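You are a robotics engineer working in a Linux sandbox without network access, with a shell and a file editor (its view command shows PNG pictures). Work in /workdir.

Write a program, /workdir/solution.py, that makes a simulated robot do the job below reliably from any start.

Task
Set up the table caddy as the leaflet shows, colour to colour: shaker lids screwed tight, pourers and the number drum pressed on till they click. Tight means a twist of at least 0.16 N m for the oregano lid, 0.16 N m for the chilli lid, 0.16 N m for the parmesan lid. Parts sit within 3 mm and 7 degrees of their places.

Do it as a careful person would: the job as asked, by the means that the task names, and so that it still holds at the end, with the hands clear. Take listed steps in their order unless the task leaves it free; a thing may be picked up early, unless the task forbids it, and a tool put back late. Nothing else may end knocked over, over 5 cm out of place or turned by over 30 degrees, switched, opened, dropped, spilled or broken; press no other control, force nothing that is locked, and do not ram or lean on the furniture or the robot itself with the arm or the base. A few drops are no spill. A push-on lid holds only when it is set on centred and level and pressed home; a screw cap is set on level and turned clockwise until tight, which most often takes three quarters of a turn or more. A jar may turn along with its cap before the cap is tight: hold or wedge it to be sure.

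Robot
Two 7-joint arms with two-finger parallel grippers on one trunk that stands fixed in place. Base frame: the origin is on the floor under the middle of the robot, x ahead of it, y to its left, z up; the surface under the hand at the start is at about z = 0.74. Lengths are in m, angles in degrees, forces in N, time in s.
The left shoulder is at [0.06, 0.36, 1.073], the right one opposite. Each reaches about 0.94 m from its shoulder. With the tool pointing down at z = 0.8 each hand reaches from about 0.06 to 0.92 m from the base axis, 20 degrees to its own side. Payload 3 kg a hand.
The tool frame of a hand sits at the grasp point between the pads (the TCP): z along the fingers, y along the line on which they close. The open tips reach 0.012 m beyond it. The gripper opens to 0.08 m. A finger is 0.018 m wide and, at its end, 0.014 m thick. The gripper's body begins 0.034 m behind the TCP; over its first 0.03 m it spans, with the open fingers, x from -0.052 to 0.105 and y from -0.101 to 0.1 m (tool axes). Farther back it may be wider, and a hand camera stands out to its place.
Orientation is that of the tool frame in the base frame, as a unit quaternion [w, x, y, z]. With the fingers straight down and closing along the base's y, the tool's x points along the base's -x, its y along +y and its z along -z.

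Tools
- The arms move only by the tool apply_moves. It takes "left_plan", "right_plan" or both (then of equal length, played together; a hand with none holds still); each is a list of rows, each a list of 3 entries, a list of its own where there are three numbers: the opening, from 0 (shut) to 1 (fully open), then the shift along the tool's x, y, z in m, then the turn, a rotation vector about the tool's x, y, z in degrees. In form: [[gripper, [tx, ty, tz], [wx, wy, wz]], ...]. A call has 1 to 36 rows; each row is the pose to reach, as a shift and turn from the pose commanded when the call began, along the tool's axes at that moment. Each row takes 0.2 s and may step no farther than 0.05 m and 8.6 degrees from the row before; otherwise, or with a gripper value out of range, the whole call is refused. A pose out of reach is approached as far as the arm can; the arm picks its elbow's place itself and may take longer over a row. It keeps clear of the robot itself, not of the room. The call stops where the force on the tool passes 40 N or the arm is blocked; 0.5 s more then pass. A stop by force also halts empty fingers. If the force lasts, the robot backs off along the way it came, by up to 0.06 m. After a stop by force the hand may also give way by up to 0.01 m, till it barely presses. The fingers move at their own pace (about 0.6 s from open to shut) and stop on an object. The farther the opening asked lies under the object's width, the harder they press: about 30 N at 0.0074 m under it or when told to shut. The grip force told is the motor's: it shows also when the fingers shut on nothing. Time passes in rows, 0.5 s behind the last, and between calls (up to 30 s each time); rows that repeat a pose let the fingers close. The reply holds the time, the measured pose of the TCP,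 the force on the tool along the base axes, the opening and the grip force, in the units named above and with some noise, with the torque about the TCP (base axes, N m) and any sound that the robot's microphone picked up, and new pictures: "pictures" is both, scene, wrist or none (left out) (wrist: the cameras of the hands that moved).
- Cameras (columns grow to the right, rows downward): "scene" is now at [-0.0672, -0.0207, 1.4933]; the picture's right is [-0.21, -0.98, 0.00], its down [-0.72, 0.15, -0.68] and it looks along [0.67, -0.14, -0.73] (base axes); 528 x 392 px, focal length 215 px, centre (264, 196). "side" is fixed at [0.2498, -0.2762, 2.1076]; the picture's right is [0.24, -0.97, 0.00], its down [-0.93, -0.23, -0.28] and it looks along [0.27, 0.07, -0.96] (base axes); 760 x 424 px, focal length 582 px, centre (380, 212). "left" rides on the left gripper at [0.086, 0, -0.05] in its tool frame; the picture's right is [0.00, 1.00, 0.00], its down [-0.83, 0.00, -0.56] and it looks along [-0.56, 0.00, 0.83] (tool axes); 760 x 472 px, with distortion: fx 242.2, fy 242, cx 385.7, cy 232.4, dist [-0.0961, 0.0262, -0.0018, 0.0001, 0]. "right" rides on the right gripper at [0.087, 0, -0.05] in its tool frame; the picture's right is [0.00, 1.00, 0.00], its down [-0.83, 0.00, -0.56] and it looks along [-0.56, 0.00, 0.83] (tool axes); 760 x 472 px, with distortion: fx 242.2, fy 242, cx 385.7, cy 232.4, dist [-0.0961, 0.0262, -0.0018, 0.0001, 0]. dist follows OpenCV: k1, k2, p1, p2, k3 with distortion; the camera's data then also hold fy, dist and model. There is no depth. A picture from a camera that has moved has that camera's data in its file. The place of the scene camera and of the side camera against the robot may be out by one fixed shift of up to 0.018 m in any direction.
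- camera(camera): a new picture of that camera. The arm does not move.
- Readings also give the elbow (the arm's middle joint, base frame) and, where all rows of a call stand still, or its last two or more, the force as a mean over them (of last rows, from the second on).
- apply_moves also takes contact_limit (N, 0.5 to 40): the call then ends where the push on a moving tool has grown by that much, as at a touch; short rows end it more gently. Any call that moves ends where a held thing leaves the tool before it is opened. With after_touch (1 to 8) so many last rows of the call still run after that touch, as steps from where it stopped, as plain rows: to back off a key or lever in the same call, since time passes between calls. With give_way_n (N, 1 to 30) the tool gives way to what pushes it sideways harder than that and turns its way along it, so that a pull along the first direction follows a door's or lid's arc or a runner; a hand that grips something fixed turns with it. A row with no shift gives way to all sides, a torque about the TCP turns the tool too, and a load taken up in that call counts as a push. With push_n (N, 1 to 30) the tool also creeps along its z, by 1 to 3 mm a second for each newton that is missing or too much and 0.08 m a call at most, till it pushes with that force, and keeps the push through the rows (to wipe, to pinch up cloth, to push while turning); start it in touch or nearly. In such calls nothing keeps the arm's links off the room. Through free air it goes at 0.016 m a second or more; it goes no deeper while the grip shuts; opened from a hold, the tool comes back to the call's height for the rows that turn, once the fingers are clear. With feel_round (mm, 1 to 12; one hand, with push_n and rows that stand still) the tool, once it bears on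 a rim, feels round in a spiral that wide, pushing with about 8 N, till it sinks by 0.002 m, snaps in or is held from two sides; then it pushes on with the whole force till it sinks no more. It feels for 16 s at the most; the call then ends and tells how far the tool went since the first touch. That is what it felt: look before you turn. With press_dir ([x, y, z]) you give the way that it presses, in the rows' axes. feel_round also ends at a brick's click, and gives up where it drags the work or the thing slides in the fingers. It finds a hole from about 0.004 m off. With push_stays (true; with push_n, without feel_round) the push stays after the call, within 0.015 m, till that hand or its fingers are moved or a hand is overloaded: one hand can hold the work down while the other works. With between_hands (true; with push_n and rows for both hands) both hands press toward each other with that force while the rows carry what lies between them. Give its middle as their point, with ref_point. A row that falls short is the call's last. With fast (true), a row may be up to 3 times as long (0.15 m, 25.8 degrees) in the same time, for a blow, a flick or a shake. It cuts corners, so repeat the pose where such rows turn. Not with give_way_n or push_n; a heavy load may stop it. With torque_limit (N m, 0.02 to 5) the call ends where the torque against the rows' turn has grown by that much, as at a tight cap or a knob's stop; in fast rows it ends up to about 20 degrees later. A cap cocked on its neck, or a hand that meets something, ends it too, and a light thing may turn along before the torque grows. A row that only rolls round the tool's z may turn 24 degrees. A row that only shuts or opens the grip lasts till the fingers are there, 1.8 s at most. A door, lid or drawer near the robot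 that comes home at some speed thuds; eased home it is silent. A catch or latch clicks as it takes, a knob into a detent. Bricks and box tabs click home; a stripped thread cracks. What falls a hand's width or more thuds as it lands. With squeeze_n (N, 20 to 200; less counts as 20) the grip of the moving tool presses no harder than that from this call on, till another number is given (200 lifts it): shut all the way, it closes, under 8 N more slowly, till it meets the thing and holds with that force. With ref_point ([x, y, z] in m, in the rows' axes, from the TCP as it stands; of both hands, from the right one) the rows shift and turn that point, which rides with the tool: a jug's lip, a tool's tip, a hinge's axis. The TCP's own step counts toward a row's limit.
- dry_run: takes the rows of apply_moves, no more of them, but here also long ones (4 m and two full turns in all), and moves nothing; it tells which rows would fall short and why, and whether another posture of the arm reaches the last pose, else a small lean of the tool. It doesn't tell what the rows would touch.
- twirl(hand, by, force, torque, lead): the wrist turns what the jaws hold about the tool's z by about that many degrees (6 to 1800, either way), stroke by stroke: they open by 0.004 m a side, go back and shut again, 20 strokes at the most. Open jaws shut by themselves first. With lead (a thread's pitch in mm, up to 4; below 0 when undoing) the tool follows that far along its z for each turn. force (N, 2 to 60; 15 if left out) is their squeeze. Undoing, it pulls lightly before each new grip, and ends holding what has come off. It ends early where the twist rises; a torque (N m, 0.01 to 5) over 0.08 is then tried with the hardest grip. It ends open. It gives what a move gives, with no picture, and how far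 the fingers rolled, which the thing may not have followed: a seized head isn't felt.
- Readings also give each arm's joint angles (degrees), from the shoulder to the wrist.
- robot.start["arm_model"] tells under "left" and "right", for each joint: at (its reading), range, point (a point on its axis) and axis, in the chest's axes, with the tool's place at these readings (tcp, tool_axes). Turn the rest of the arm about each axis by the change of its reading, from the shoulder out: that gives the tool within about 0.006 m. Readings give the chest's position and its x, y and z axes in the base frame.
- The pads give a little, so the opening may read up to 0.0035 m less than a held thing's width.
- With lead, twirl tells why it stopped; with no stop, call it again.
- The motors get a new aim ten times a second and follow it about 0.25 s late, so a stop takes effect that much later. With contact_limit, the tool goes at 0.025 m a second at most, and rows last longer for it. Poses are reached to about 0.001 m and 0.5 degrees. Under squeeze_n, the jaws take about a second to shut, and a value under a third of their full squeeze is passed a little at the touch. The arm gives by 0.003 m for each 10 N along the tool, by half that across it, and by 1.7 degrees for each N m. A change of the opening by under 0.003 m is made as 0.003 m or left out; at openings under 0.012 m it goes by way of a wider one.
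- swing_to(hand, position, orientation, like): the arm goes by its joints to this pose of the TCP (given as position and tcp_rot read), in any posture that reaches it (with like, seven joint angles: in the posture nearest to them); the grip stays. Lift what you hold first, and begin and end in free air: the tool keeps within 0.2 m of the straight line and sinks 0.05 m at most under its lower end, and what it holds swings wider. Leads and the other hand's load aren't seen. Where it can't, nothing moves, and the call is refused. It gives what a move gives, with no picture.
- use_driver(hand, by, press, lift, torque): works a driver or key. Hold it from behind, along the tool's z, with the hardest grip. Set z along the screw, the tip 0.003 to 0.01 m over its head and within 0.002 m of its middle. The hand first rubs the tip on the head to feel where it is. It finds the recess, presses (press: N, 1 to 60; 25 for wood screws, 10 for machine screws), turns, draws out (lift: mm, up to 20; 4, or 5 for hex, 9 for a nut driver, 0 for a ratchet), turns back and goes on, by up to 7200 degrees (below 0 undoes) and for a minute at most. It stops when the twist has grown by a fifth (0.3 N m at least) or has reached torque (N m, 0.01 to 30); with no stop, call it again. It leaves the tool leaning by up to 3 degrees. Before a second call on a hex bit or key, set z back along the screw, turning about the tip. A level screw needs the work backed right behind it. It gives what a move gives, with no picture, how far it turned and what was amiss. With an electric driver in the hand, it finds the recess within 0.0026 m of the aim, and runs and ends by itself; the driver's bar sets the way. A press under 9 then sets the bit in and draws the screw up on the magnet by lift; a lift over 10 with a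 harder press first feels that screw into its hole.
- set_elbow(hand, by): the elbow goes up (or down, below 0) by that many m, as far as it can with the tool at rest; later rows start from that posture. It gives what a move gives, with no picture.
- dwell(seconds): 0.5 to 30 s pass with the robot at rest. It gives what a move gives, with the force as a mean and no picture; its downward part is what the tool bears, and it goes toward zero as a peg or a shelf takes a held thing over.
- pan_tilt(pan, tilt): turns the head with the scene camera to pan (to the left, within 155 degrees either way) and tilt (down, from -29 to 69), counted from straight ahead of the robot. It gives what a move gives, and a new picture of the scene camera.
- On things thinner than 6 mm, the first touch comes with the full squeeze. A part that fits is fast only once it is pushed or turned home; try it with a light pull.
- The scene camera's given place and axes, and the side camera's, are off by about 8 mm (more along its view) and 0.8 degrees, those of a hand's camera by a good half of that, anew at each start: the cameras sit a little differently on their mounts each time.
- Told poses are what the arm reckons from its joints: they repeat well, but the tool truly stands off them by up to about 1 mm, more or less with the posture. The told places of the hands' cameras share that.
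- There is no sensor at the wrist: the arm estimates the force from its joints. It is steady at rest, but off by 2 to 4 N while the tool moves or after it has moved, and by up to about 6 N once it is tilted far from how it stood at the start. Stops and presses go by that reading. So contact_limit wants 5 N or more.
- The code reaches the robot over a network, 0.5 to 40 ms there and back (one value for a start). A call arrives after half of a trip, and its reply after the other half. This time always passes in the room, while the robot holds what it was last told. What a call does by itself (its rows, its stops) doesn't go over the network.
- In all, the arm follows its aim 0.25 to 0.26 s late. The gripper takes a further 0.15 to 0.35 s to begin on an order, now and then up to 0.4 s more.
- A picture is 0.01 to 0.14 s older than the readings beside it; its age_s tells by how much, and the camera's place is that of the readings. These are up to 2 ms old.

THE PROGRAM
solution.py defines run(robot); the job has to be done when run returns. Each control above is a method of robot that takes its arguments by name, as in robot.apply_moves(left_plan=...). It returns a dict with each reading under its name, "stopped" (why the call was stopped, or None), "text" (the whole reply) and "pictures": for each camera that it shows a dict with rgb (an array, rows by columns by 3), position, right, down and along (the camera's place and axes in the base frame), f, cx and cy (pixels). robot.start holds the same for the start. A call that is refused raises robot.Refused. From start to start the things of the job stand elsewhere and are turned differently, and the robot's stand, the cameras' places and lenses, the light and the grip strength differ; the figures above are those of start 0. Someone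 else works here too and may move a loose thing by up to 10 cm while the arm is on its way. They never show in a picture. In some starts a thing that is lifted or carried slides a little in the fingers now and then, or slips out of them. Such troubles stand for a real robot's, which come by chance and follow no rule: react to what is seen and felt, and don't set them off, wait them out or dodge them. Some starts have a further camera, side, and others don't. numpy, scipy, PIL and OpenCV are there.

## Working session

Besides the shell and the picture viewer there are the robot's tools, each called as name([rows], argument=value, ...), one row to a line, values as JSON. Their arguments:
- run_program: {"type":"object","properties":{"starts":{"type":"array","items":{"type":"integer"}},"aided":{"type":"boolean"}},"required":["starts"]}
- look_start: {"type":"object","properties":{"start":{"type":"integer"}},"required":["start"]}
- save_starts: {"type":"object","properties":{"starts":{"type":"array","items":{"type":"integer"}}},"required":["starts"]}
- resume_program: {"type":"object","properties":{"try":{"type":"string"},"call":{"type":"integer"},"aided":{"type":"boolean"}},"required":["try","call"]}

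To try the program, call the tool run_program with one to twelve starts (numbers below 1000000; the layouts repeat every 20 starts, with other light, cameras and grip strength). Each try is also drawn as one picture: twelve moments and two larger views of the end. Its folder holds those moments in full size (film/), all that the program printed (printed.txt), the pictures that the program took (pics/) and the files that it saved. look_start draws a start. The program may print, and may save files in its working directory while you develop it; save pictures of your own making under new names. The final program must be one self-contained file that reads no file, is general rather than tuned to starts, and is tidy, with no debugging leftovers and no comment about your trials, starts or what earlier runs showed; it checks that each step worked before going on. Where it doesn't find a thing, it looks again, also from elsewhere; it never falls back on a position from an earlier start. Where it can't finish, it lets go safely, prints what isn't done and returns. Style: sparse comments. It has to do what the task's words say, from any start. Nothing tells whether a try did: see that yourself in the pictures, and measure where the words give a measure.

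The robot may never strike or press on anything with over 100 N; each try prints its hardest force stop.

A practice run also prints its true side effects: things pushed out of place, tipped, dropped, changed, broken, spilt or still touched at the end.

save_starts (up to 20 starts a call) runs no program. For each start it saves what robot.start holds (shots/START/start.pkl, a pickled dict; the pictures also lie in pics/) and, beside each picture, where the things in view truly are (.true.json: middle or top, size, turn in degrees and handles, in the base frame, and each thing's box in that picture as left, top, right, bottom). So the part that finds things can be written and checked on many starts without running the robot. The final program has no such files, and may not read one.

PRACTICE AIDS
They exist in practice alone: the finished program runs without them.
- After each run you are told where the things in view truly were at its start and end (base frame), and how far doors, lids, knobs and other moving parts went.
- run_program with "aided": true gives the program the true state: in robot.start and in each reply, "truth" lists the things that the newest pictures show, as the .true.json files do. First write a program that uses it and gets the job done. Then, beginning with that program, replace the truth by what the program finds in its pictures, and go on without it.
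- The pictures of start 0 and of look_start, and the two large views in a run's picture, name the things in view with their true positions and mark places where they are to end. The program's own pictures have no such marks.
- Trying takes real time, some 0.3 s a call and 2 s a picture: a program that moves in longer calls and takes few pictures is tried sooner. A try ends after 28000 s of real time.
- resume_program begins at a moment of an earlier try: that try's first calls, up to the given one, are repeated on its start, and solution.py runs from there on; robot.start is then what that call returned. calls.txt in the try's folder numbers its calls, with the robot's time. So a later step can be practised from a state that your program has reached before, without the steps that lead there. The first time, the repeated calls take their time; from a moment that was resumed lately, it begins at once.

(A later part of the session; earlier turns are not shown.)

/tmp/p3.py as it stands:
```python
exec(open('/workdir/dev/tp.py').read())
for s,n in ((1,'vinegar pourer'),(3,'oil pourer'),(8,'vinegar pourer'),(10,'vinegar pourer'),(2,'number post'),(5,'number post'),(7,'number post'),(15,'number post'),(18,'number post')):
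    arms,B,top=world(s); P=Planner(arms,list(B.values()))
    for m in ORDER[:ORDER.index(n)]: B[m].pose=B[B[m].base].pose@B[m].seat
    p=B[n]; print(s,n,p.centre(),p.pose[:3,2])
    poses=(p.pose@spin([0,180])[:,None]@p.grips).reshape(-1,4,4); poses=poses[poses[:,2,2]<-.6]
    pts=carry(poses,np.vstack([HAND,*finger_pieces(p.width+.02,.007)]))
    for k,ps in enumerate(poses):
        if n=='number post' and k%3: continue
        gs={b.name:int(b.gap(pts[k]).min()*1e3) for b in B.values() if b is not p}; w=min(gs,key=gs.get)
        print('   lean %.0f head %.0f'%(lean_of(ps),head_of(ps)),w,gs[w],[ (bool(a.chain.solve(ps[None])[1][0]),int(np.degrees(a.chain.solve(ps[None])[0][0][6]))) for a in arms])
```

```bash
cd /workdir && cat src/p3.py
```

```text
# ---------------------------------------------------------------- arms

HOME = np.radians([20, -10, 0, 125, 0, 65, 20])
FULL_OPENING = 0.08
GIVE = 0.00048  # how far the arm yields to each newton of a push
Station = namedtuple("Station", "pose joints")


class Trouble(Exception):
    """A step didn't work."""


def angle_about(axes, start, end):
    across = (np.cross(start, end) * axes).sum(-1)
    return np.arctan2(across, (start * end).sum(-1) - (start * axes).sum(-1) * (end * axes).sum(-1))


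def line(start, end, step=0.045, turn=8):
    """Rows that lead straight from one pose to another."""
    change = steps_of(inverse(start) @ end)
    count = int(max(1, np.ceil(max(np.linalg.norm(change[:3]) / step, np.linalg.norm(change[3:]) / turn))))
    rows = np.arange(1, count + 1)[:, None] / count * change
    return list(start @ frame(rows[:, :3], rows[:, 3:]))


class Chain:
    """The kinematics of one arm, for many postures at once; joint angles are in radians."""

    def __init__(self, start, side):
        model, chest = start["arm_model"][side], np.array(start["chest position"])
        self.zero, self.limits = np.radians(model["at"]), np.radians(model["range"])
        self.limits[3, 0] = np.radians(30)  # the elbow is straight here
        self.points, self.axes = model["point"] + chest, unit(np.array(model["axis"]))
        self.cross = np.array([np.cross(np.eye(3), axis) for axis in self.axes])
        self.tcp = frame_along(model["tcp"] + chest, model["tool_axes"])

    def forward(self, joints):
        """The poses of the TCP, and a point on each joint's axis with its direction."""
        pose = np.tile(np.eye(4), (len(joints), 1, 1))
        points, axes = [], []
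        angles = (joints - self.zero).T[..., None, None]
        for point, axis, cross, angle in zip(self.points, self.axes, self.cross, angles):
            points.append(pose[:, :3, :3] @ point + pose[:, :3, 3])
            axes.append(pose[:, :3, :3] @ axis)
            turn = np.eye(3) + np.sin(angle) * cross + (1 - np.cos(angle)) * (cross @ cross)
            pose[:, :3, :3] = pose[:, :3, :3] @ turn
            pose[:, :3, 3] = points[-1] - pose[:, :3, :3] @ point
        return pose @ self.tcp, np.stack(points, 1), np.stack(axes, 1)

    def links(self, joints):
        """Centres of balls that cover the arm from the shoulder to the flange."""
        pose, points, _ = self.forward(joints)
        stops = [points[:, 1], points[:, 3], points[:, 5], points[:, 6], pose[:, :3, 3] - 0.18 * pose[:, :3, 2]]
        return np.concatenate([np.linspace(a, b, count + 1, axis=1)[:, 1:]
                               for a, b, count in zip(stops, stops[1:], (4, 7, 2, 1))], 1)

    def guess(self, poses):
        joints = np.tile(HOME, (len(poses), 1))
        now, points, axes = self.forward(joints)
        wrist = poses[:, :3, 3] - 0.2 * poses[:, :3, 2]
        joints[:, 0] += angle_about(axes[:, 0], now[:, :3, 3] - points[:, 0], wrist - points[:, 0])
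        now, _, axes = self.forward(joints)
        middle = self.limits[6].mean()
        roll = joints[:, 6] + angle_about(axes[:, 6], now[:, :3, 1], poses[:, :3, 1])
        joints[:, 6] = middle + (roll - middle + np.pi) % (2 * np.pi) - np.pi
        return joints

    def solve(self, poses, joints=None, rounds=20):
        """The postures nearest to the given ones that reach the poses, and whether they do."""
        low, high = self.limits[:, 0] + 0.05, self.limits[:, 1] - 0.05
        joints = np.clip(self.guess(poses) if joints is None else joints, low, high)
        for _ in range(rounds):
            now, points, axes = self.forward(joints)
            twist = np.cross(now[:, :3, :3], poses[:, :3, :3], axis=1).sum(2)
            error = np.hstack([poses[:, :3, 3] - now[:, :3, 3], 0.15 * twist])
            if abs(error).max(initial=0) < 1e-4:
                break
            slopes = np.concatenate([np.cross(axes, now[:, None, :3, 3] - points), 0.3 * axes], 2)
            for _ in range(2):
                normal = np.swapaxes(slopes, 1, 2) @ slopes + 2e-4 * np.eye(6)
                change = (slopes @ np.linalg.solve(normal, error[..., None]))[..., 0]
                slopes = slopes * ~((joints <= low) & (change < 0) | (joints >= high) & (change > 0))[..., None]
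            joints = np.clip(joints + change / np.maximum(1, abs(change).max(1, keepdims=True) / 0.4), low, high)
        return joints, (abs(error).max(1) < 5e-4) & ((now[:, :3, :3] * poses[:, :3, :3]).sum((1, 2)) > 2)

    def strain(self, joints):
        """A cost that grows as joints near their limits."""
        margin = np.degrees(np.minimum(joints - self.limits[:, 0], self.limits[:, 1] - joints))
        return 2 * (ramp(margin, 30, 0) ** 2).sum(-1)


class Arm:
    """One arm, with the pose it was last sent to (aim) and the part it holds (load, at grasp in the tool frame)."""

    def __init__(self, robot, side):
        self.robot, self.side = robot, side
        self.sign = 1 if side == "left" else -1
        self.chain = Chain(robot.start, side)
        self.note(robot.start)
        self.aim, self.opening = self.pose, FULL_OPENING
        self.camera = Camera(robot.start["pictures"][side], self.pose)
        self.load = self.grasp = self.seen = self.origin = None
        rest = frame((0.3, 0.48 * self.sign, 1.12)) @ tool(0, 0)
        self.rest = Station(rest, self.chain.solve(rest[None])[0][0])

    def note(self, reply):
        w, x, y, z = reply[self.side + "_tcp_rot"]
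        self.pose = frame(reply[self.side + "_position"], Rotation.from_quat([x, y, z, w]).as_rotvec(degrees=True))
        self.joints = np.radians(reply[self.side + "_joint angles"])
        self.width = reply[self.side + "_gripper_width"]
        self.force = np.array(reply.get(self.side + "_mean force", reply[self.side + "_contact_force"]))
        self.text, self.stopped = reply.get("text", ""), reply.get("stopped")
        self.clicked = any("heard" in row and ("snap" in row or "click" in row) for row in self.text.splitlines())

    def follow(self, poses, opening=None, **options):
        """Plays the poses as rows. Tells whether it got through them."""
        self.opening = self.opening if opening is None else min(opening, FULL_OPENING)
        for first in range(0, len(poses), 36):
            batch = poses[first:first + 36]
            steps = [steps_of(inverse(self.aim) @ pose).round(6).tolist() for pose in batch]
            rows = [[self.opening / FULL_OPENING, step[:3], step[3:]] for step in steps]
            self.note(self.robot.apply_moves(**{self.side + "_plan": rows}, **options))
            if self.stopped or "out of reach" in self.text:
                self.aim = self.pose
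                return False
            self.aim = batch[-1]
        return True

    def move(self, pose, opening=None, step=0.045, hold=1, **options):
        """Moves straight to a pose in free air."""
        if not self.follow(line(self.aim, pose, step) + [pose] * hold, opening, **options):
            raise Trouble(f"the {self.side} arm was held up: {self.stopped}")
        slack = steps_of(inverse(pose) @ self.pose)
        if hold and (np.linalg.norm(slack[:3]) > 0.0012 or np.linalg.norm(slack[3:]) > 0.4):
            self.aim = self.pose

    def rise(self, height, **options):
        self.move(up(height + max(0, self.pose[2, 3] - self.aim[2, 3])) @ self.aim, **options)

    def push(self, poses, force):
        """Plays the poses while pushing down, which leaves the aim under the hand."""
        if self.follow(poses, push_n=force, press_dir=(-self.aim[2, :3]).tolist()):
            self.aim = up(self.pose[2, 3] - GIVE * self.force[2] - self.aim[2, 3]) @ self.aim

    def rub(self, start, end, force):
        """Presses the fingertips on at start, takes them to end and lifts them off. Gives the pose they got to."""
        above, near, end = up(0.012) @ start, up(0.003) @ start, up(0.003) @ end
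        self.follow(line(self.aim, above, turn=24) + [above, above, near], fast=True)
        self.push([self.aim] * 6 + line(self.aim, end, 0.002) + [end], force)
        reached = self.pose
        self.follow(line(self.aim, reached, 0.004))  # slackens the arm, so that it can't spring sideways
        self.rise(0.014)
        return reached

    def set_fingers(self, opening):
        self.follow([self.aim], opening)

    def holds_load(self):
        return self.load is not None and self.width > 0.004

    def swing(self, station, splits=3):
        """Goes by the joints to a station; a swing that is refused is tried in halves."""
        x, y, z, w = Rotation.from_matrix(station.pose[:3, :3]).as_quat()
        try:
            self.note(self.robot.swing_to(hand=self.side, position=station.pose[:3, 3].tolist(),
                                          orientation=[w, x, y, z], like=np.degrees(station.joints).tolist()))
        except self.robot.Refused as refusal:
            if not splits:
                raise Trouble(f"the {self.side} arm can't go there: {refusal}") from None
            joints = (self.joints + station.joints) / 2
            self.swing(Station(self.chain.forward(joints[None])[0][0], joints), splits - 1)
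            self.swing(station, splits - 1)
            return
        self.aim = self.pose if self.stopped else station.pose
        if self.stopped:
            raise Trouble(f"the {self.side} arm was held up: {self.stopped}")

    def look(self):
        picture = self.robot.camera(camera=self.side)["pictures"][self.side]
        return View(self.camera, picture, self.pose[:3, 3], self.width)


# ---------------------------------------------------------------- planning

Plan = namedtuple("Plan", "cost arm start end width", defaults=[None])
PICK_PLAY, RELEASE_PLAY, TIP_OPENING = 0.014, 0.005, 0.029
IN_THE_WAY, RELAY_COST = 25, 4
FLOORS = (0.17, 0.2, 0.24, 0.14, 0.29, 0.11, 0.08, 0.05)  # heights to pass over the table at, the safest first


def hand_points(opening):
    return np.vstack([HAND, *finger_pieces(opening, 0.007)]).astype(np.float32)


def blocked_by(body):
    """The cost of a pose that this body is in the way of: only a loose part can be moved aside."""
    return IN_THE_WAY if body and body.loose else np.inf


def least_cost(holds):
    return min(costs.min() for costs, _, _ in holds.values())


class Planner:
    """Chooses grips, postures and routes that keep clear of the known bodies."""

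    def __init__(self, arms, bodies):
        self.arms, self.bodies = arms, bodies
        self.mishaps = []

    def note_mishap(self):
        """Makes later plans shy of the hands' present poses."""
        self.mishaps += [(arm, arm.pose) for arm in self.arms]

    def gaps(self, points, skip=(), far=0.03):
        """For each body that comes within far of them, its distance to each set of points."""
        points = points.astype(np.float32)
        low, high = points.min((0, 1)) - far, points.max((0, 1)) + far
        gaps = {}
        for body in self.bodies.values():
            if body.pose is not None and body not in skip:
                corners = carry(body.pose, body.corners)
                least, most = corners.min(0), corners.max(0)
                if (least < high).all() and (most > low).all():
                    near = points[..., 2] < most[2] + far
                    for k in (0, 1):
                        near &= abs(points[..., k] - (least[k] + most[k]) / 2) < (most[k] - least[k]) / 2 + far
                    gap = np.full(near.shape, far, np.float32)
                    gap[near] = body.gap(points[near])
                    gaps[body] = gap.min(1)
        return gaps

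    def least_gap(self, points, skip=(), far=0.03):
        return np.min([np.full(len(points), far), *self.gaps(points, skip, far).values()], 0)

    def crowding(self, poses, opening, part):
        """A cost that grows as the hand nears things other than the part; endless where it hits a fixed one."""
        points = carry(poses.astype(np.float32), hand_points(opening))
        hand, fingers = points[:, :len(HAND)], points[:, len(HAND):]
        base = self.bodies.get(part.base) if part and part.base != "table caddy" else None
        gaps, finger_gaps = self.gaps(hand, [part]), self.gaps(fingers, [part, base])
        headroom = hand[..., 2].min(1) - TABLE
        grounded = (headroom < 0.003) | (fingers[..., 2].min(1) < TABLE)
        costs = np.where(grounded, np.inf, 4 * ramp(headroom, 0.012, 0) ** 3)
        for body in {**gaps, **finger_gaps}:
            gap = np.minimum(gaps.get(body, 1), 1.5 * finger_gaps.get(body, 1) + 0.002)
            costs += np.where(gap > 0.002 + 0.002 * body.loose, 5 * ramp(gap, 0.02, 0) ** 3, blocked_by(body))
        return costs

    def in_the_way(self, arm, station, opening, part):
        """The loose parts that the hand or the arm would hit at a station."""
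        hand = self.gaps(carry(station.pose[None], hand_points(opening)), [part])
        links = self.arm_gaps(arm, station.joints[None], part)
        return [body for body, gap in (*hand.items(), *links.items()) if body and body.loose and gap[0] < 0.001]

    def arm_gaps(self, arm, joints, part):
        """The room that the arm's links leave to each thing, and under None to the table and the other arm."""
        links = arm.chain.links(joints)
        other = next(one for one in self.arms if one is not arm)
        theirs = np.vstack([other.chain.links(other.rest.joints[None])[0], carry(other.rest.pose, HAND[::25])])
        apart = np.linalg.norm(links[:, :, None] - theirs, axis=-1).min((1, 2)) - 0.17
        gaps = {body: gap - 0.06 for body, gap in self.gaps(links, [part], 0.12).items()}
        gaps[None] = np.min([links[..., 2].min(1) - TABLE - 0.07, 0.72 - abs(links[..., 1]).max(1), apart], 0)
        return gaps

    def postures(self, arm, poses, costs, part=None):
        """Adds the cost of reaching each pose from above to its cost, and gives the postures."""
        costs, joints = costs.copy(), np.zeros((len(poses), 7))
        for unlucky, pose in self.mishaps:
            if unlucky is arm:
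                costs += 5 * ramp(np.linalg.norm((poses - pose) * (1, 1, 1, 6), axis=(1, 2)), 0.9, 0.3)
        wrists = poses[:, :3, 3] - 0.2 * poses[:, :3, 2]
        open_ = np.isfinite(costs) & (np.linalg.norm(wrists - arm.chain.points[1], axis=1) < 0.83)
        costs[~open_] = np.inf
        if open_.any():
            joints[open_], reached = arm.chain.solve(poses[open_])
            raised, lifted = arm.chain.solve(up(0.1) @ poses[open_], joints[open_], 8)
            both = np.vstack([joints[open_], raised])
            tight = np.max([np.where(gap > 0.001, 3 * ramp(gap, 0.04, 0) ** 2, blocked_by(body))
                            for body, gap in self.arm_gaps(arm, both, part).items()], 0)
            effort = arm.chain.strain(both).reshape(2, -1).max(0) + tight.reshape(2, -1).max(0)
            costs[open_] += np.where(reached & lifted, effort, np.inf)
        return costs, joints

    def holds(self, part, pose, play):
        """All ways to have a hand on the part at this pose: for each arm, arrays by grip and by turn of the part."""
        turns = spin(np.arange(0, 360, 360 / (part.turns or 36)))
        poses = np.array([pose @ turns @ grip.pose for grip in part.grips])
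        flat, widths = poses.reshape(-1, 4, 4), np.repeat([grip.width for grip in part.grips], len(turns))
        level = (abs(flat[:, 2, 1]) < 0.08) & (flat[:, 2, 2] < 0.1)
        costs = np.full(len(flat), np.inf)
        for width in set(widths[level]):
            chosen = level & (widths == width)
            costs[chosen] = self.crowding(flat[chosen], width + play, part)
        result = {}
        for arm in self.arms:
            cost, joints = self.postures(arm, flat, costs, part)
            result[arm] = cost.reshape(poses.shape[:2]), poses, joints.reshape(*poses.shape[:2], 7)
        return result

    def pair(self, part, starts, ends):
        """The plans that take the part from one set of holds to another with one grip, best first."""
        plans = []
        for arm, (k, grip) in product(self.arms, enumerate(part.grips)):
            cost_a, poses_a, joints_a, cost_b, poses_b, joints_b = (item[k] for item in starts[arm] + ends[arm])
            approach = np.linalg.norm(joints_a - arm.joints, axis=1)
            travel = np.linalg.norm(joints_a[:, None] - joints_b, axis=2) + 0.3 * approach[:, None]
            total = grip.cost + cost_a[:, None] + cost_b + 0.3 * travel
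            i, j = np.unravel_index(total.argmin(), total.shape)
            if np.isfinite(total[i, j]):
                start, end = Station(poses_a[i], joints_a[i]), Station(poses_b[j], joints_b[j])
                plans.append(Plan(total[i, j], arm, start, end, grip.width))
        return sorted(plans, key=lambda plan: plan.cost)

    def free_poses(self, part, table, tilt, shun=None):
        """Resting poses at roomy spots of the table, the handiest first."""
        lying = tilt % 180 > 0
        spots = plane(TABLE + 0.008, (0.55, 0), (0.22, 0.5))[::4, ::4].reshape(-1, 3)
        spots = spots[[inside(table, spot) > 0.03 + lying * part.height / 2 for spot in spots]]
        room = self.least_gap(spots[:, None], [part], 0.13) - (part.height * 0.6 if lying else part.radius)
        costs = np.linalg.norm(spots - part.centre(), axis=1) + np.hypot(spots[:, 0] - 0.52, spots[:, 1] / 2) - 6 * room
        costs[room < 0.025] = np.inf
        if shun is not None:
            costs[np.linalg.norm(spots[:, None, :2] - shun[:, :2], axis=2).min(1) < 0.15] = np.inf
        for _ in range(4):
            spot = spots[costs.argmin()]
            if np.isfinite(costs.min()):
                for heading in np.arange(0, 360, 45) if lying or part.turns else [0]:
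                    yield frame(spot * (1, 1, 0), (0, 0, heading)) @ part.stance(tilt)
            costs[np.linalg.norm(spots - spot, axis=1) < 0.15] = np.inf

    def routable(self, part, plans):
        """The first plan along which the part can be reached and carried."""
        for plan in plans[:12]:
            if (self.route(plan.arm, Station(plan.arm.pose, plan.arm.joints), plan.start)
                    and self.route(plan.arm, plan.start, plan.end, part, inverse(plan.start.pose) @ part.pose)):
                return plan
        return None

    def transfer(self, part, goal, table):
        """The next move of a part, and whether it ends at the goal or at a spot where it is to be gripped anew."""
        starts, ends = self.holds(part, part.pose, PICK_PLAY), self.holds(part, goal, RELEASE_PLAY)
        direct = self.routable(part, self.pair(part, starts, ends))
        floor = least_cost(starts) + least_cost(ends) + RELAY_COST
        if np.isfinite(floor) and (not direct or not part.relayed and direct.cost > floor + 2):
            relays = []
            for tilt in {0, round(tilt_of(part.pose))}:
                for pose in self.free_poses(part, table, tilt):
                    middles = self.holds(part, pose, PICK_PLAY)
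                    first, second = self.pair(part, starts, middles), self.pair(part, middles, ends)
                    if second:
                        relays += [plan._replace(cost=plan.cost + second[0].cost + RELAY_COST) for plan in first[:2]]
            relay = self.routable(part, sorted(relays, key=lambda plan: plan.cost))
            if relay and (not direct or relay.cost < direct.cost):
                return relay, False
        if not direct:
            raise Trouble("no way to take it to its place")
        return direct, True

    def aside(self, part, table, shun):
        """A move that takes a part away from the points to be shunned."""
        starts = self.holds(part, part.pose, PICK_PLAY)
        plans = [plan for pose in self.free_poses(part, table, round(tilt_of(part.pose)), shun)
                 for plan in self.pair(part, starts, self.holds(part, pose, PICK_PLAY))[:2]]
        plan = self.routable(part, sorted(plans, key=lambda plan: plan.cost))
        if not plan or plan.cost > IN_THE_WAY:
            raise Trouble(f"the {part.name} is in the way")
        return plan

    def stroke(self, lid):
        """The best clockwise stroke with both fingertips on top of the lid, as a plan, and its angle."""
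        best, angle = Plan(np.inf, None, None, None), 0
        headings = np.arange(0, -360, -5)
        for lean in (-40, -30, -20, -10, 0, 10, 20, 30, 38):
            poses = up(lid.height + tip_depth(lean)) @ frame(lid.pose[:3, 3]) @ tool(headings, lean)
            crowding = self.crowding(up(-0.004) @ poses, TIP_OPENING, lid)
            for arm in self.arms:
                costs, joints = self.postures(arm, poses, crowding)
                jumps = abs(np.roll(joints, -1, 0) - joints).max(1) > 0.35
                for first, count in product(np.flatnonzero(costs < IN_THE_WAY), range(2, 21)):
                    span = (first + np.arange(count + 1)) % len(headings)
                    cost = costs[span].max() + 80 / count + 0.5 * np.linalg.norm(joints[first] - arm.joints)
                    if cost < best.cost and not jumps[span[:-1]].any():
                        best, angle = Plan(cost, arm, *(Station(poses[k], joints[k]) for k in span[[0, -1]])), 5 * count
        return best, angle

    def rehearse(self, pose):
        """Sets the caddy up in thought at this pose, giving the scene before each step and the part of that step."""
        parts = make_parts()
        bodies = {body.name: body for body in (Caddy(parts), self.bodies["leaflet"], *parts.values())}
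        bodies["table caddy"].pose = pose
        for part in map(bodies.get, ORDER):
            yield Planner(self.arms, bodies), part
            part.pose, part.placed = bodies[part.base].pose @ part.seat, True

    def shortest_stroke(self, pose):
        """The angle of the shortest stroke that a lid would allow with the caddy at this pose."""
        return min(trial.stroke(part)[1] for trial, part in list(self.rehearse(pose)) if part.kind == "lid")

    def hemmed_in(self, pose):
        """The loose parts that the filled caddy at this pose would keep the hands from."""
        hemmed = []
        for trial, double in self.rehearse(pose):
            part = self.bodies[double.name]
            if part.pose is not None and least_cost(trial.holds(double, part.pose, PICK_PLAY)) > 10:
                if np.isfinite(least_cost(self.holds(part, part.pose, PICK_PLAY))):
                    hemmed.append(part)
        return hemmed

    def caddy_move(self):
        """A short pull at the caddy's rim that makes room for turning the lids; None if it would gain little."""
        caddy = self.bodies["table caddy"]
        now = self.shortest_stroke(caddy.pose)
        if now >= 35:
            return None
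        grips = frame(RIM) @ tool(*np.array(list(product((0, 180), (-20, 0, 20)))).T)
        plans = []
        for turn in (0, -12, 12, -24, 24):
            goal = frame((-0.044, 0, 0)) @ caddy.pose @ spin(turn)
            gain = min(self.shortest_stroke(goal), 45) - now
            ends = [pose @ grips for pose in (caddy.pose, goal)]
            for arm in self.arms if gain > 5 else []:
                (cost_a, joints_a), (cost_b, joints_b) = (
                    self.postures(arm, poses, self.crowding(poses, RIM_WIDTH + PICK_PLAY, caddy)) for poses in ends)
                costs = cost_a + cost_b + 2 * abs(joints_a - joints_b).max(1) + abs(turn) / 8 - gain
                plans += [Plan(costs[k], arm, Station(ends[0][k], joints_a[k]), Station(ends[1][k], joints_b[k]))
                          for k in np.flatnonzero(np.isfinite(costs))]
        return min(plans, key=lambda plan: plan.cost, default=None)

    def outline_of(self, arm, load, grasp):
        """Points on the hand and on what it holds, in the tool frame."""
        points = [HAND[::3], *finger_pieces(max(arm.width, load.width if load else 0), 0.012)]
        return np.vstack(points + [carry(grasp, load.skin)] if load else points)

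    def passable(self, arm, start, end, load, grasp, slack):
        """Whether the swing from one posture to another keeps clear and keeps the load as upright as it is."""
        joints = np.linspace(start, end, 1 + int(np.ceil(abs(end - start).max() / 0.06)))
        poses = arm.chain.forward(joints)[0]
        path = poses[:, :3, 3]
        if np.linalg.norm(path - np.linspace(path[0], path[-1], len(path)), axis=1).max() > 0.17:
            return False
        if path[:, 2].min() < min(path[0, 2], path[-1, 2]) - 0.04:
            return False
        if load:
            tilts = tilt_of(poses @ grasp)
            if tilts.max() > max(tilts[0], tilts[-1]) + 15:
                return False
        points = carry(poses, self.outline_of(arm, load, grasp))
        gap = min(self.least_gap(points, [load]).min(), points[..., 2].min() - TABLE)
        return gap > slack and all(room.min() >= min(room[0], 0) for room in self.arm_gaps(arm, joints, load).values())

    def bridge(self, arm, start, end, load, grasp, slack, splits):
        """Stations for the swings from one station to another, or None."""
        if self.passable(arm, start.joints, end.joints, load, grasp, slack):
            return [end]
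        if not splits:
            return None
        joints = (start.joints + end.joints)[None] / 2
        pose = arm.chain.forward(joints)[0][0]
        if load and max(tilt_of(start.pose @ grasp), tilt_of(end.pose @ grasp)) < 30:
            axis = (pose @ grasp)[:3, 2]
            pose[:3, :3] = Rotation.align_vectors([(0, 0, 1)], [axis])[0].as_matrix() @ pose[:3, :3]
        pose[:3, 3] = (start.pose[:3, 3] + end.pose[:3, 3]) / 2 + (-0.03, 0, 0.03)
        joints, reached = arm.chain.solve(pose[None], joints)
        middle = Station(pose, joints[0])
        first = reached[0] and self.bridge(arm, start, middle, load, grasp, slack, splits - 1)
        second = first and self.bridge(arm, middle, end, load, grasp, slack, splits - 1)
        return second and first + second or None

    def route(self, arm, start, end, load=None, grasp=None, above=0.06):
        """A lift straight up from start, then the stations up to one at least so far above end; or None."""
        ends = np.array([start.pose, end.pose])
        lowest = carry(ends, self.outline_of(arm, load, grasp))[..., 2].min(1) - TABLE
        for slack, splits, floor in product((0.02, 0.007), range(3), FLOORS):
            lifts = np.maximum(floor - lowest, (0, above))
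            poses = up(lifts) @ ends
            joints, reached = arm.chain.solve(poses, np.array([start.joints, end.joints]))
            if reached.all() and all(self.passable(arm, one, one, load, grasp, slack) for one in joints):
                stations = self.bridge(arm, *map(Station, poses, joints), load, grasp, slack, splits)
                if stations:
                    return lifts[0], stations
        return None
```

```bash
cd /workdir && sed -n 330,621p src/p4.py
```

```text
        arm.origin = plan.start._replace(pose=target), part.pose
        self.take_over(arm, part, grip)

    def take_over(self, arm, part, grip):
        """Works out how the part sits between the fingers that have just closed on it."""
        view = arm.look()
        held = inverse(view.hand) @ part.pose
        held[:3] = Rotation.align_vectors([(0, 1, 0)], [held[:3, :3] @ grip[:3, 1]])[0].as_matrix() @ held[:3]
        held[1, 3] -= (held @ grip)[1, 3]
        part.pose = view.hand @ held
        fit = self.scene.measure(part, [view], (0.0005, 0.0005, 0.0003, 0, 0, 0), reaches=(4, 2))
        arm.load, arm.grasp = part, inverse(view.hand) @ fit.pose
        arm.seen = self.scene.load_in_view(arm, view, arm.grasp, (3, 2))
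        arm.seen = self.scene.load_in_view(arm, view, arm.seen.pose, (3, 2))

    def check_load(self, arm):
        """Makes sure that the part is still held, and gives the view that shows how."""
        if abs(arm.width - arm.load.width) > 0.008:
            raise Trouble("it slipped")
        view = arm.look()
        self.scene.track_load(arm, view)
        return view

    def hand_for(self, arm, pose, near):
        """The hand's pose that brings the held part to pose, turned about its axis to come closest to near."""
        wish = inverse(pose) @ near @ arm.grasp
        angle = np.degrees(np.arctan2(wish[1, 0] - wish[0, 1], wish[0, 0] + wish[1, 1]))
        if arm.load.turns:
            angle = round(angle * arm.load.turns / 360) * 360 / arm.load.turns
        return pose @ spin(angle) @ inverse(arm.grasp)

    def lower(self, arm, target, past=0.01):
        """Goes down toward target, and so far past it, till it touches. Gives the hand's height over target."""
        goal = up(-past) @ target
        arm.follow(line(arm.aim, goal, 0.003) + [goal], contact_limit=7)
        height = arm.pose[2, 3] - target[2, 3]
        arm.aim = up(height) @ target
        return height

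    def release(self, arm, play):
        part = arm.load
        part.pose = arm.pose @ arm.grasp
        arm.load = arm.grasp = None
        arm.set_fingers(part.width + play)
        return max(0, carry(part.pose, part.corners)[:, 2].max() - arm.pose[2, 3]) + 0.025

    def set_down(self, arm, station, pose):
        """Puts the held part on the table."""
        part = arm.load
        self.travel(arm, station)
        if not arm.holds_load():
            raise Trouble("it slipped")
        self.scene.track_load(arm, arm.look())
        target = self.hand_for(arm, pose, station.pose)
        arm.move(up(0.012) @ target, hold=0)
        self.lower(arm, target, 0.05)
        clear = self.release(arm, PICK_PLAY)
        part.pose = pose
        part.tilts = {*part.tilts, round(tilt_of(pose))}
        arm.rise(clear)

    def seat(self, plan):
        """Puts the held part into or onto its base, trying neighbouring spots where it lands on the rim."""
        arm, part, scene = plan.arm, plan.arm.load, self.scene
        self.travel(arm, plan.end, part.entry + 0.05)
        views = [self.check_load(arm)]
        scene.track_caddy(views)
        arm.move(up(part.entry + 0.012) @ self.hand_for(arm, scene.goal(part), plan.end.pose))
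        for offset in probes(0.001 if part.kind == "post" else 0.0014):
            scene.track_base(part, views + [self.check_load(arm)])
            views = []
            target = self.hand_for(arm, scene.goal(part), plan.end.pose)
            across = target[:3, 1] * (1, 1, 0)
            target = frame(offset[0] * np.cross((0, 0, 1), across) + offset[1] * across) @ target
            arm.move(up(part.entry + 0.004) @ target, hold=0)
            height = self.lower(arm, target)
            if not -0.006 < height < part.entry + 0.006:
                raise Trouble(f"the {part.base} isn't where it was")
            if height < 0.75 * part.entry and self.press_home(arm, target):
                break
            arm.move(up(part.entry + 0.01) @ target)
        else:
            raise Trouble("it won't go in")
        clear = self.release(arm, RELEASE_PLAY)
        part.pose, part.placed = scene.goal(part), True
        arm.rise(clear)
        if not self.review(part, [arm.look()]):
            raise Trouble("it didn't stay in its place")

    def press_home(self, arm, target):
        """Pushes a part that has entered its place the rest of the way. Tells whether it got there."""
        if arm.load.kind in ("pourer", "drum"):
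            for force in (26, 30):
                if not arm.clicked:
                    arm.push([arm.aim] * 8, force)
            return arm.clicked
        if arm.pose[2, 3] - target[2, 3] > 0.003:
            arm.push([arm.aim] * 6, 12)
        return arm.pose[2, 3] - target[2, 3] < 0.45 * arm.load.entry

    def reach_lid(self, lid):
        """Takes a hand over the lid. Gives it, the end of its stroke as seen from the lid, and the stroke's angle."""
        plan, angle = self.planner.stroke(lid)
        if not angle:
            raise Trouble("no room to turn it")
        self.travel(plan.arm, plan.start, 0.05)
        plan.arm.set_fingers(TIP_OPENING)
        return plan.arm, frame(-lid.pose[:3, 3]) @ plan.end.pose, angle

    def screw(self, lid):
        """Turns the lid with the fingertips on its top; their push keeps the shaker from turning along."""
        arm, offset, widest = self.reach_lid(lid)
        views = [arm.look()]
        self.scene.track_caddy(views)
        fit = self.scene.measure(lid, views, (0.002, 0.002, 0, 0, 0, 0))
        axis = frame((fit.pose if fit.share > 0.35 else lid.pose)[:3, 3])
        end, turns, depths, stalled = axis @ offset, [0], [0], False
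        arm.move(up(0.012) @ axis @ spin(widest) @ offset, hold=0)
        while not stalled and len(turns) < 3 * THREAD_TURN / min(widest, LAST_STROKE):
            start = axis @ spin(widest if turns[-1] + widest < THREAD_TURN + 20 else min(widest, LAST_STROKE)) @ offset
            reached = arm.rub(start, end, 30)
            turns.append(turns[-1] + np.linalg.norm(steps_of(inverse(start) @ reached)[3:]))
            depths.append(end[2, 3] - reached[2, 3])
            stalled = turns[-1] > THREAD_TURN + 80 and depths[-1] - np.interp(turns[-1] - 120, turns, depths) < 0.00045
        arm.rise(0.03)
        if not stalled or abs(max(depths) - THREAD_DEPTH) > 0.0018:
            raise Trouble("it didn't screw down")
        lid.pose, lid.tight = up(-THREAD_DEPTH) @ lid.pose, True

    def straighten(self, lid):
        """Makes sure that the shaker stands upright; one that leans is drawn back by its lid."""
        for _ in range(4):
            views = self.check_caddy()
            lid.pose = up(-THREAD_DEPTH) @ self.scene.goal(lid)
            fit = self.scene.measure(lid, views, (0.006, 0.006, 0, 0, 0, 0), reaches=(10, 6, 3, 2))
            if fit.share < 0.35 or np.linalg.norm((fit.pose - lid.pose)[:2, 3]) < 0.004:
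                return
            arm, offset, angle = self.reach_lid(lid)
            start, end = (frame(pose[:3, 3] + (0, 0, 0.005)) @ spin(angle) @ offset for pose in (fit.pose, lid.pose))
            arm.move(up(0.012) @ start, hold=0)
            arm.rub(start, end, 12)
            arm.rise(0.03)
        raise Trouble("the shaker stands askew")

    # The steps of the job

    def clear_away(self, part, shun):
        plan = self.planner.aside(part, self.scene.table, shun)
        rest = plan.end.pose @ inverse(plan.start.pose) @ part.pose
        self.pick(part, plan)
        self.set_down(plan.arm, plan.end, rest)
        raise Outdated()

    def make_room(self, caddy):
        """Moves parts that would get hemmed in, and draws the caddy nearer if its far side lacks room."""
        planner = self.planner
        plan = planner.caddy_move()
        goal, blockers = caddy.pose, []
        if plan:
            goal = plan.end.pose @ inverse(plan.start.pose) @ caddy.pose
            swept = planner.gaps(carry(np.array(line(caddy.pose, goal, 0.01)), caddy.key.skin()), [caddy])
            blockers = [body for body, gap in swept.items() if gap.min() < 0.006 and body.loose]
            for station in (plan.start, plan.end):
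                blockers += planner.in_the_way(plan.arm, station, RIM_WIDTH + PICK_PLAY, caddy)
        for blocker in blockers or planner.hemmed_in(goal):
            self.clear_away(blocker, carry(goal, caddy.key.skin()))
        if plan:
            self.draw_caddy(plan, goal)

    def draw_caddy(self, plan, goal):
        arm, caddy, opening = plan.arm, self.scene.caddy, RIM_WIDTH + PICK_PLAY
        grip = inverse(caddy.pose) @ plan.start.pose
        self.travel(arm, plan.start, 0.08)
        arm.set_fingers(opening)
        self.scene.track_caddy([arm.look()])
        arm.move(up(0.02) @ caddy.pose @ grip, hold=0)
        arm.move(caddy.pose @ grip, step=0.005, contact_limit=12)
        arm.set_fingers(0)
        arm.follow(line(arm.aim, plan.end.pose, 0.005, 3))
        caddy.pose = goal
        arm.set_fingers(opening)
        arm.rise(0.06)
        self.check_caddy()

    def install(self, part):
        """Takes the part to its place, by way of the table if it has to be gripped anew."""
        scene = self.scene
        if not part.placed:
            if part.pose is None:
                self.hunt(part)
            if part.pose is None:
                raise Trouble("it can't be found")
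            plan, final = self.planner.transfer(part, scene.goal(part), scene.table)
            for station, play in ((plan.start, PICK_PLAY), (plan.end, RELEASE_PLAY)):
                for blocker in self.planner.in_the_way(plan.arm, station, plan.width + play, part):
                    wrist = plan.arm.chain.links(station.joints[None])[0, -5:]
                    self.clear_away(blocker, np.vstack([station.pose[:3, 3], wrist]))
            rest = plan.end.pose @ inverse(plan.start.pose) @ part.pose
            self.pick(part, plan)
            if not final:
                self.set_down(plan.arm, plan.end, rest)
                part.relayed = True
                raise Outdated()
            self.seat(plan)
        if part.kind == "lid":
            if not part.tight:
                self.screw(part)
            self.straighten(part)
        self.done.add(part.name)

    def inspect(self, caddy):
        """Looks over all that has been placed."""
        views = self.check_caddy()
        for arm in self.arms:
            views += self.look_at(arm, caddy.centre() + (0, 0, 0.05), -arm.sign * np.array([45, 60, 75]), 10, 0.35)
        placed = [part for part in self.scene.parts.values() if part.placed]
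        for part in placed:
            if not any(other.base == part.name for other in placed):
                self.review(part, views)

    def let_go(self, arm):
        """Puts what a hand holds back where it came from, or else straight down."""
        try:
            if arm.holds_load():
                self.set_down(arm, *arm.origin)
        except Trouble:
            if arm.holds_load():
                drop = carry(arm.pose @ arm.grasp, arm.load.corners)[:, 2].min() - TABLE
                self.lower(arm, up(-drop) @ arm.aim)
                arm.rise(self.release(arm, PICK_PLAY))

    def recover(self, body):
        """Frees the hands, and looks for the caddy, for the body and for whatever they have lost."""
        doubtful = {body} if body.loose else set()
        for arm in self.arms:
            self.let_go(arm)
            if arm.load:
                doubtful.add(arm.load)
                self.release(arm, PICK_PLAY)
        views = self.check_caddy()
        if body.placed:
            self.review(body, views)
        for part in doubtful:
            self.hunt(part)

    def attempt(self, step, body):
        """Runs a step till it works, or has failed four times."""
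        failures, failed = 0, any(arm.load for arm in self.arms)
        for _ in range(14):
            try:
                if failed:
                    self.recover(body)
                    failed = False
                if failures < 4:
                    step(body)
                return
            except Outdated:
                pass
            except Exception as trouble:
                print(f"{body.name}: {trouble}")
                self.planner.note_mishap()
                failures, failed = failures + 1, True
        print(f"{body.name}: things keep turning up elsewhere")

    def run(self):
        self.survey()
        self.attempt(self.make_room, self.scene.caddy)
        for _ in range(2):
            for part in map(self.scene.parts.get, ORDER):
                if part.name not in self.done and part.base in (self.scene.caddy.name, *self.done):
                    self.attempt(self.install, part)
            self.attempt(self.inspect, self.scene.caddy)
            if len(self.done) == len(ORDER):
                return

    def finish(self):
        for step, arm in product((self.let_go, self.park), self.arms):
            try:
                step(arm)
            except Exception as trouble:
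                print(f"{arm.side} arm: {trouble}")


def run(robot):
    job = Job(robot)
    try:
        job.run()
    except Exception as trouble:
        print(f"Stopped: {trouble}")
    job.finish()
    missing = [name for name in ORDER if name not in job.done]
    print("Not done: " + ", ".join(missing) if missing else "The caddy is set up.")
```

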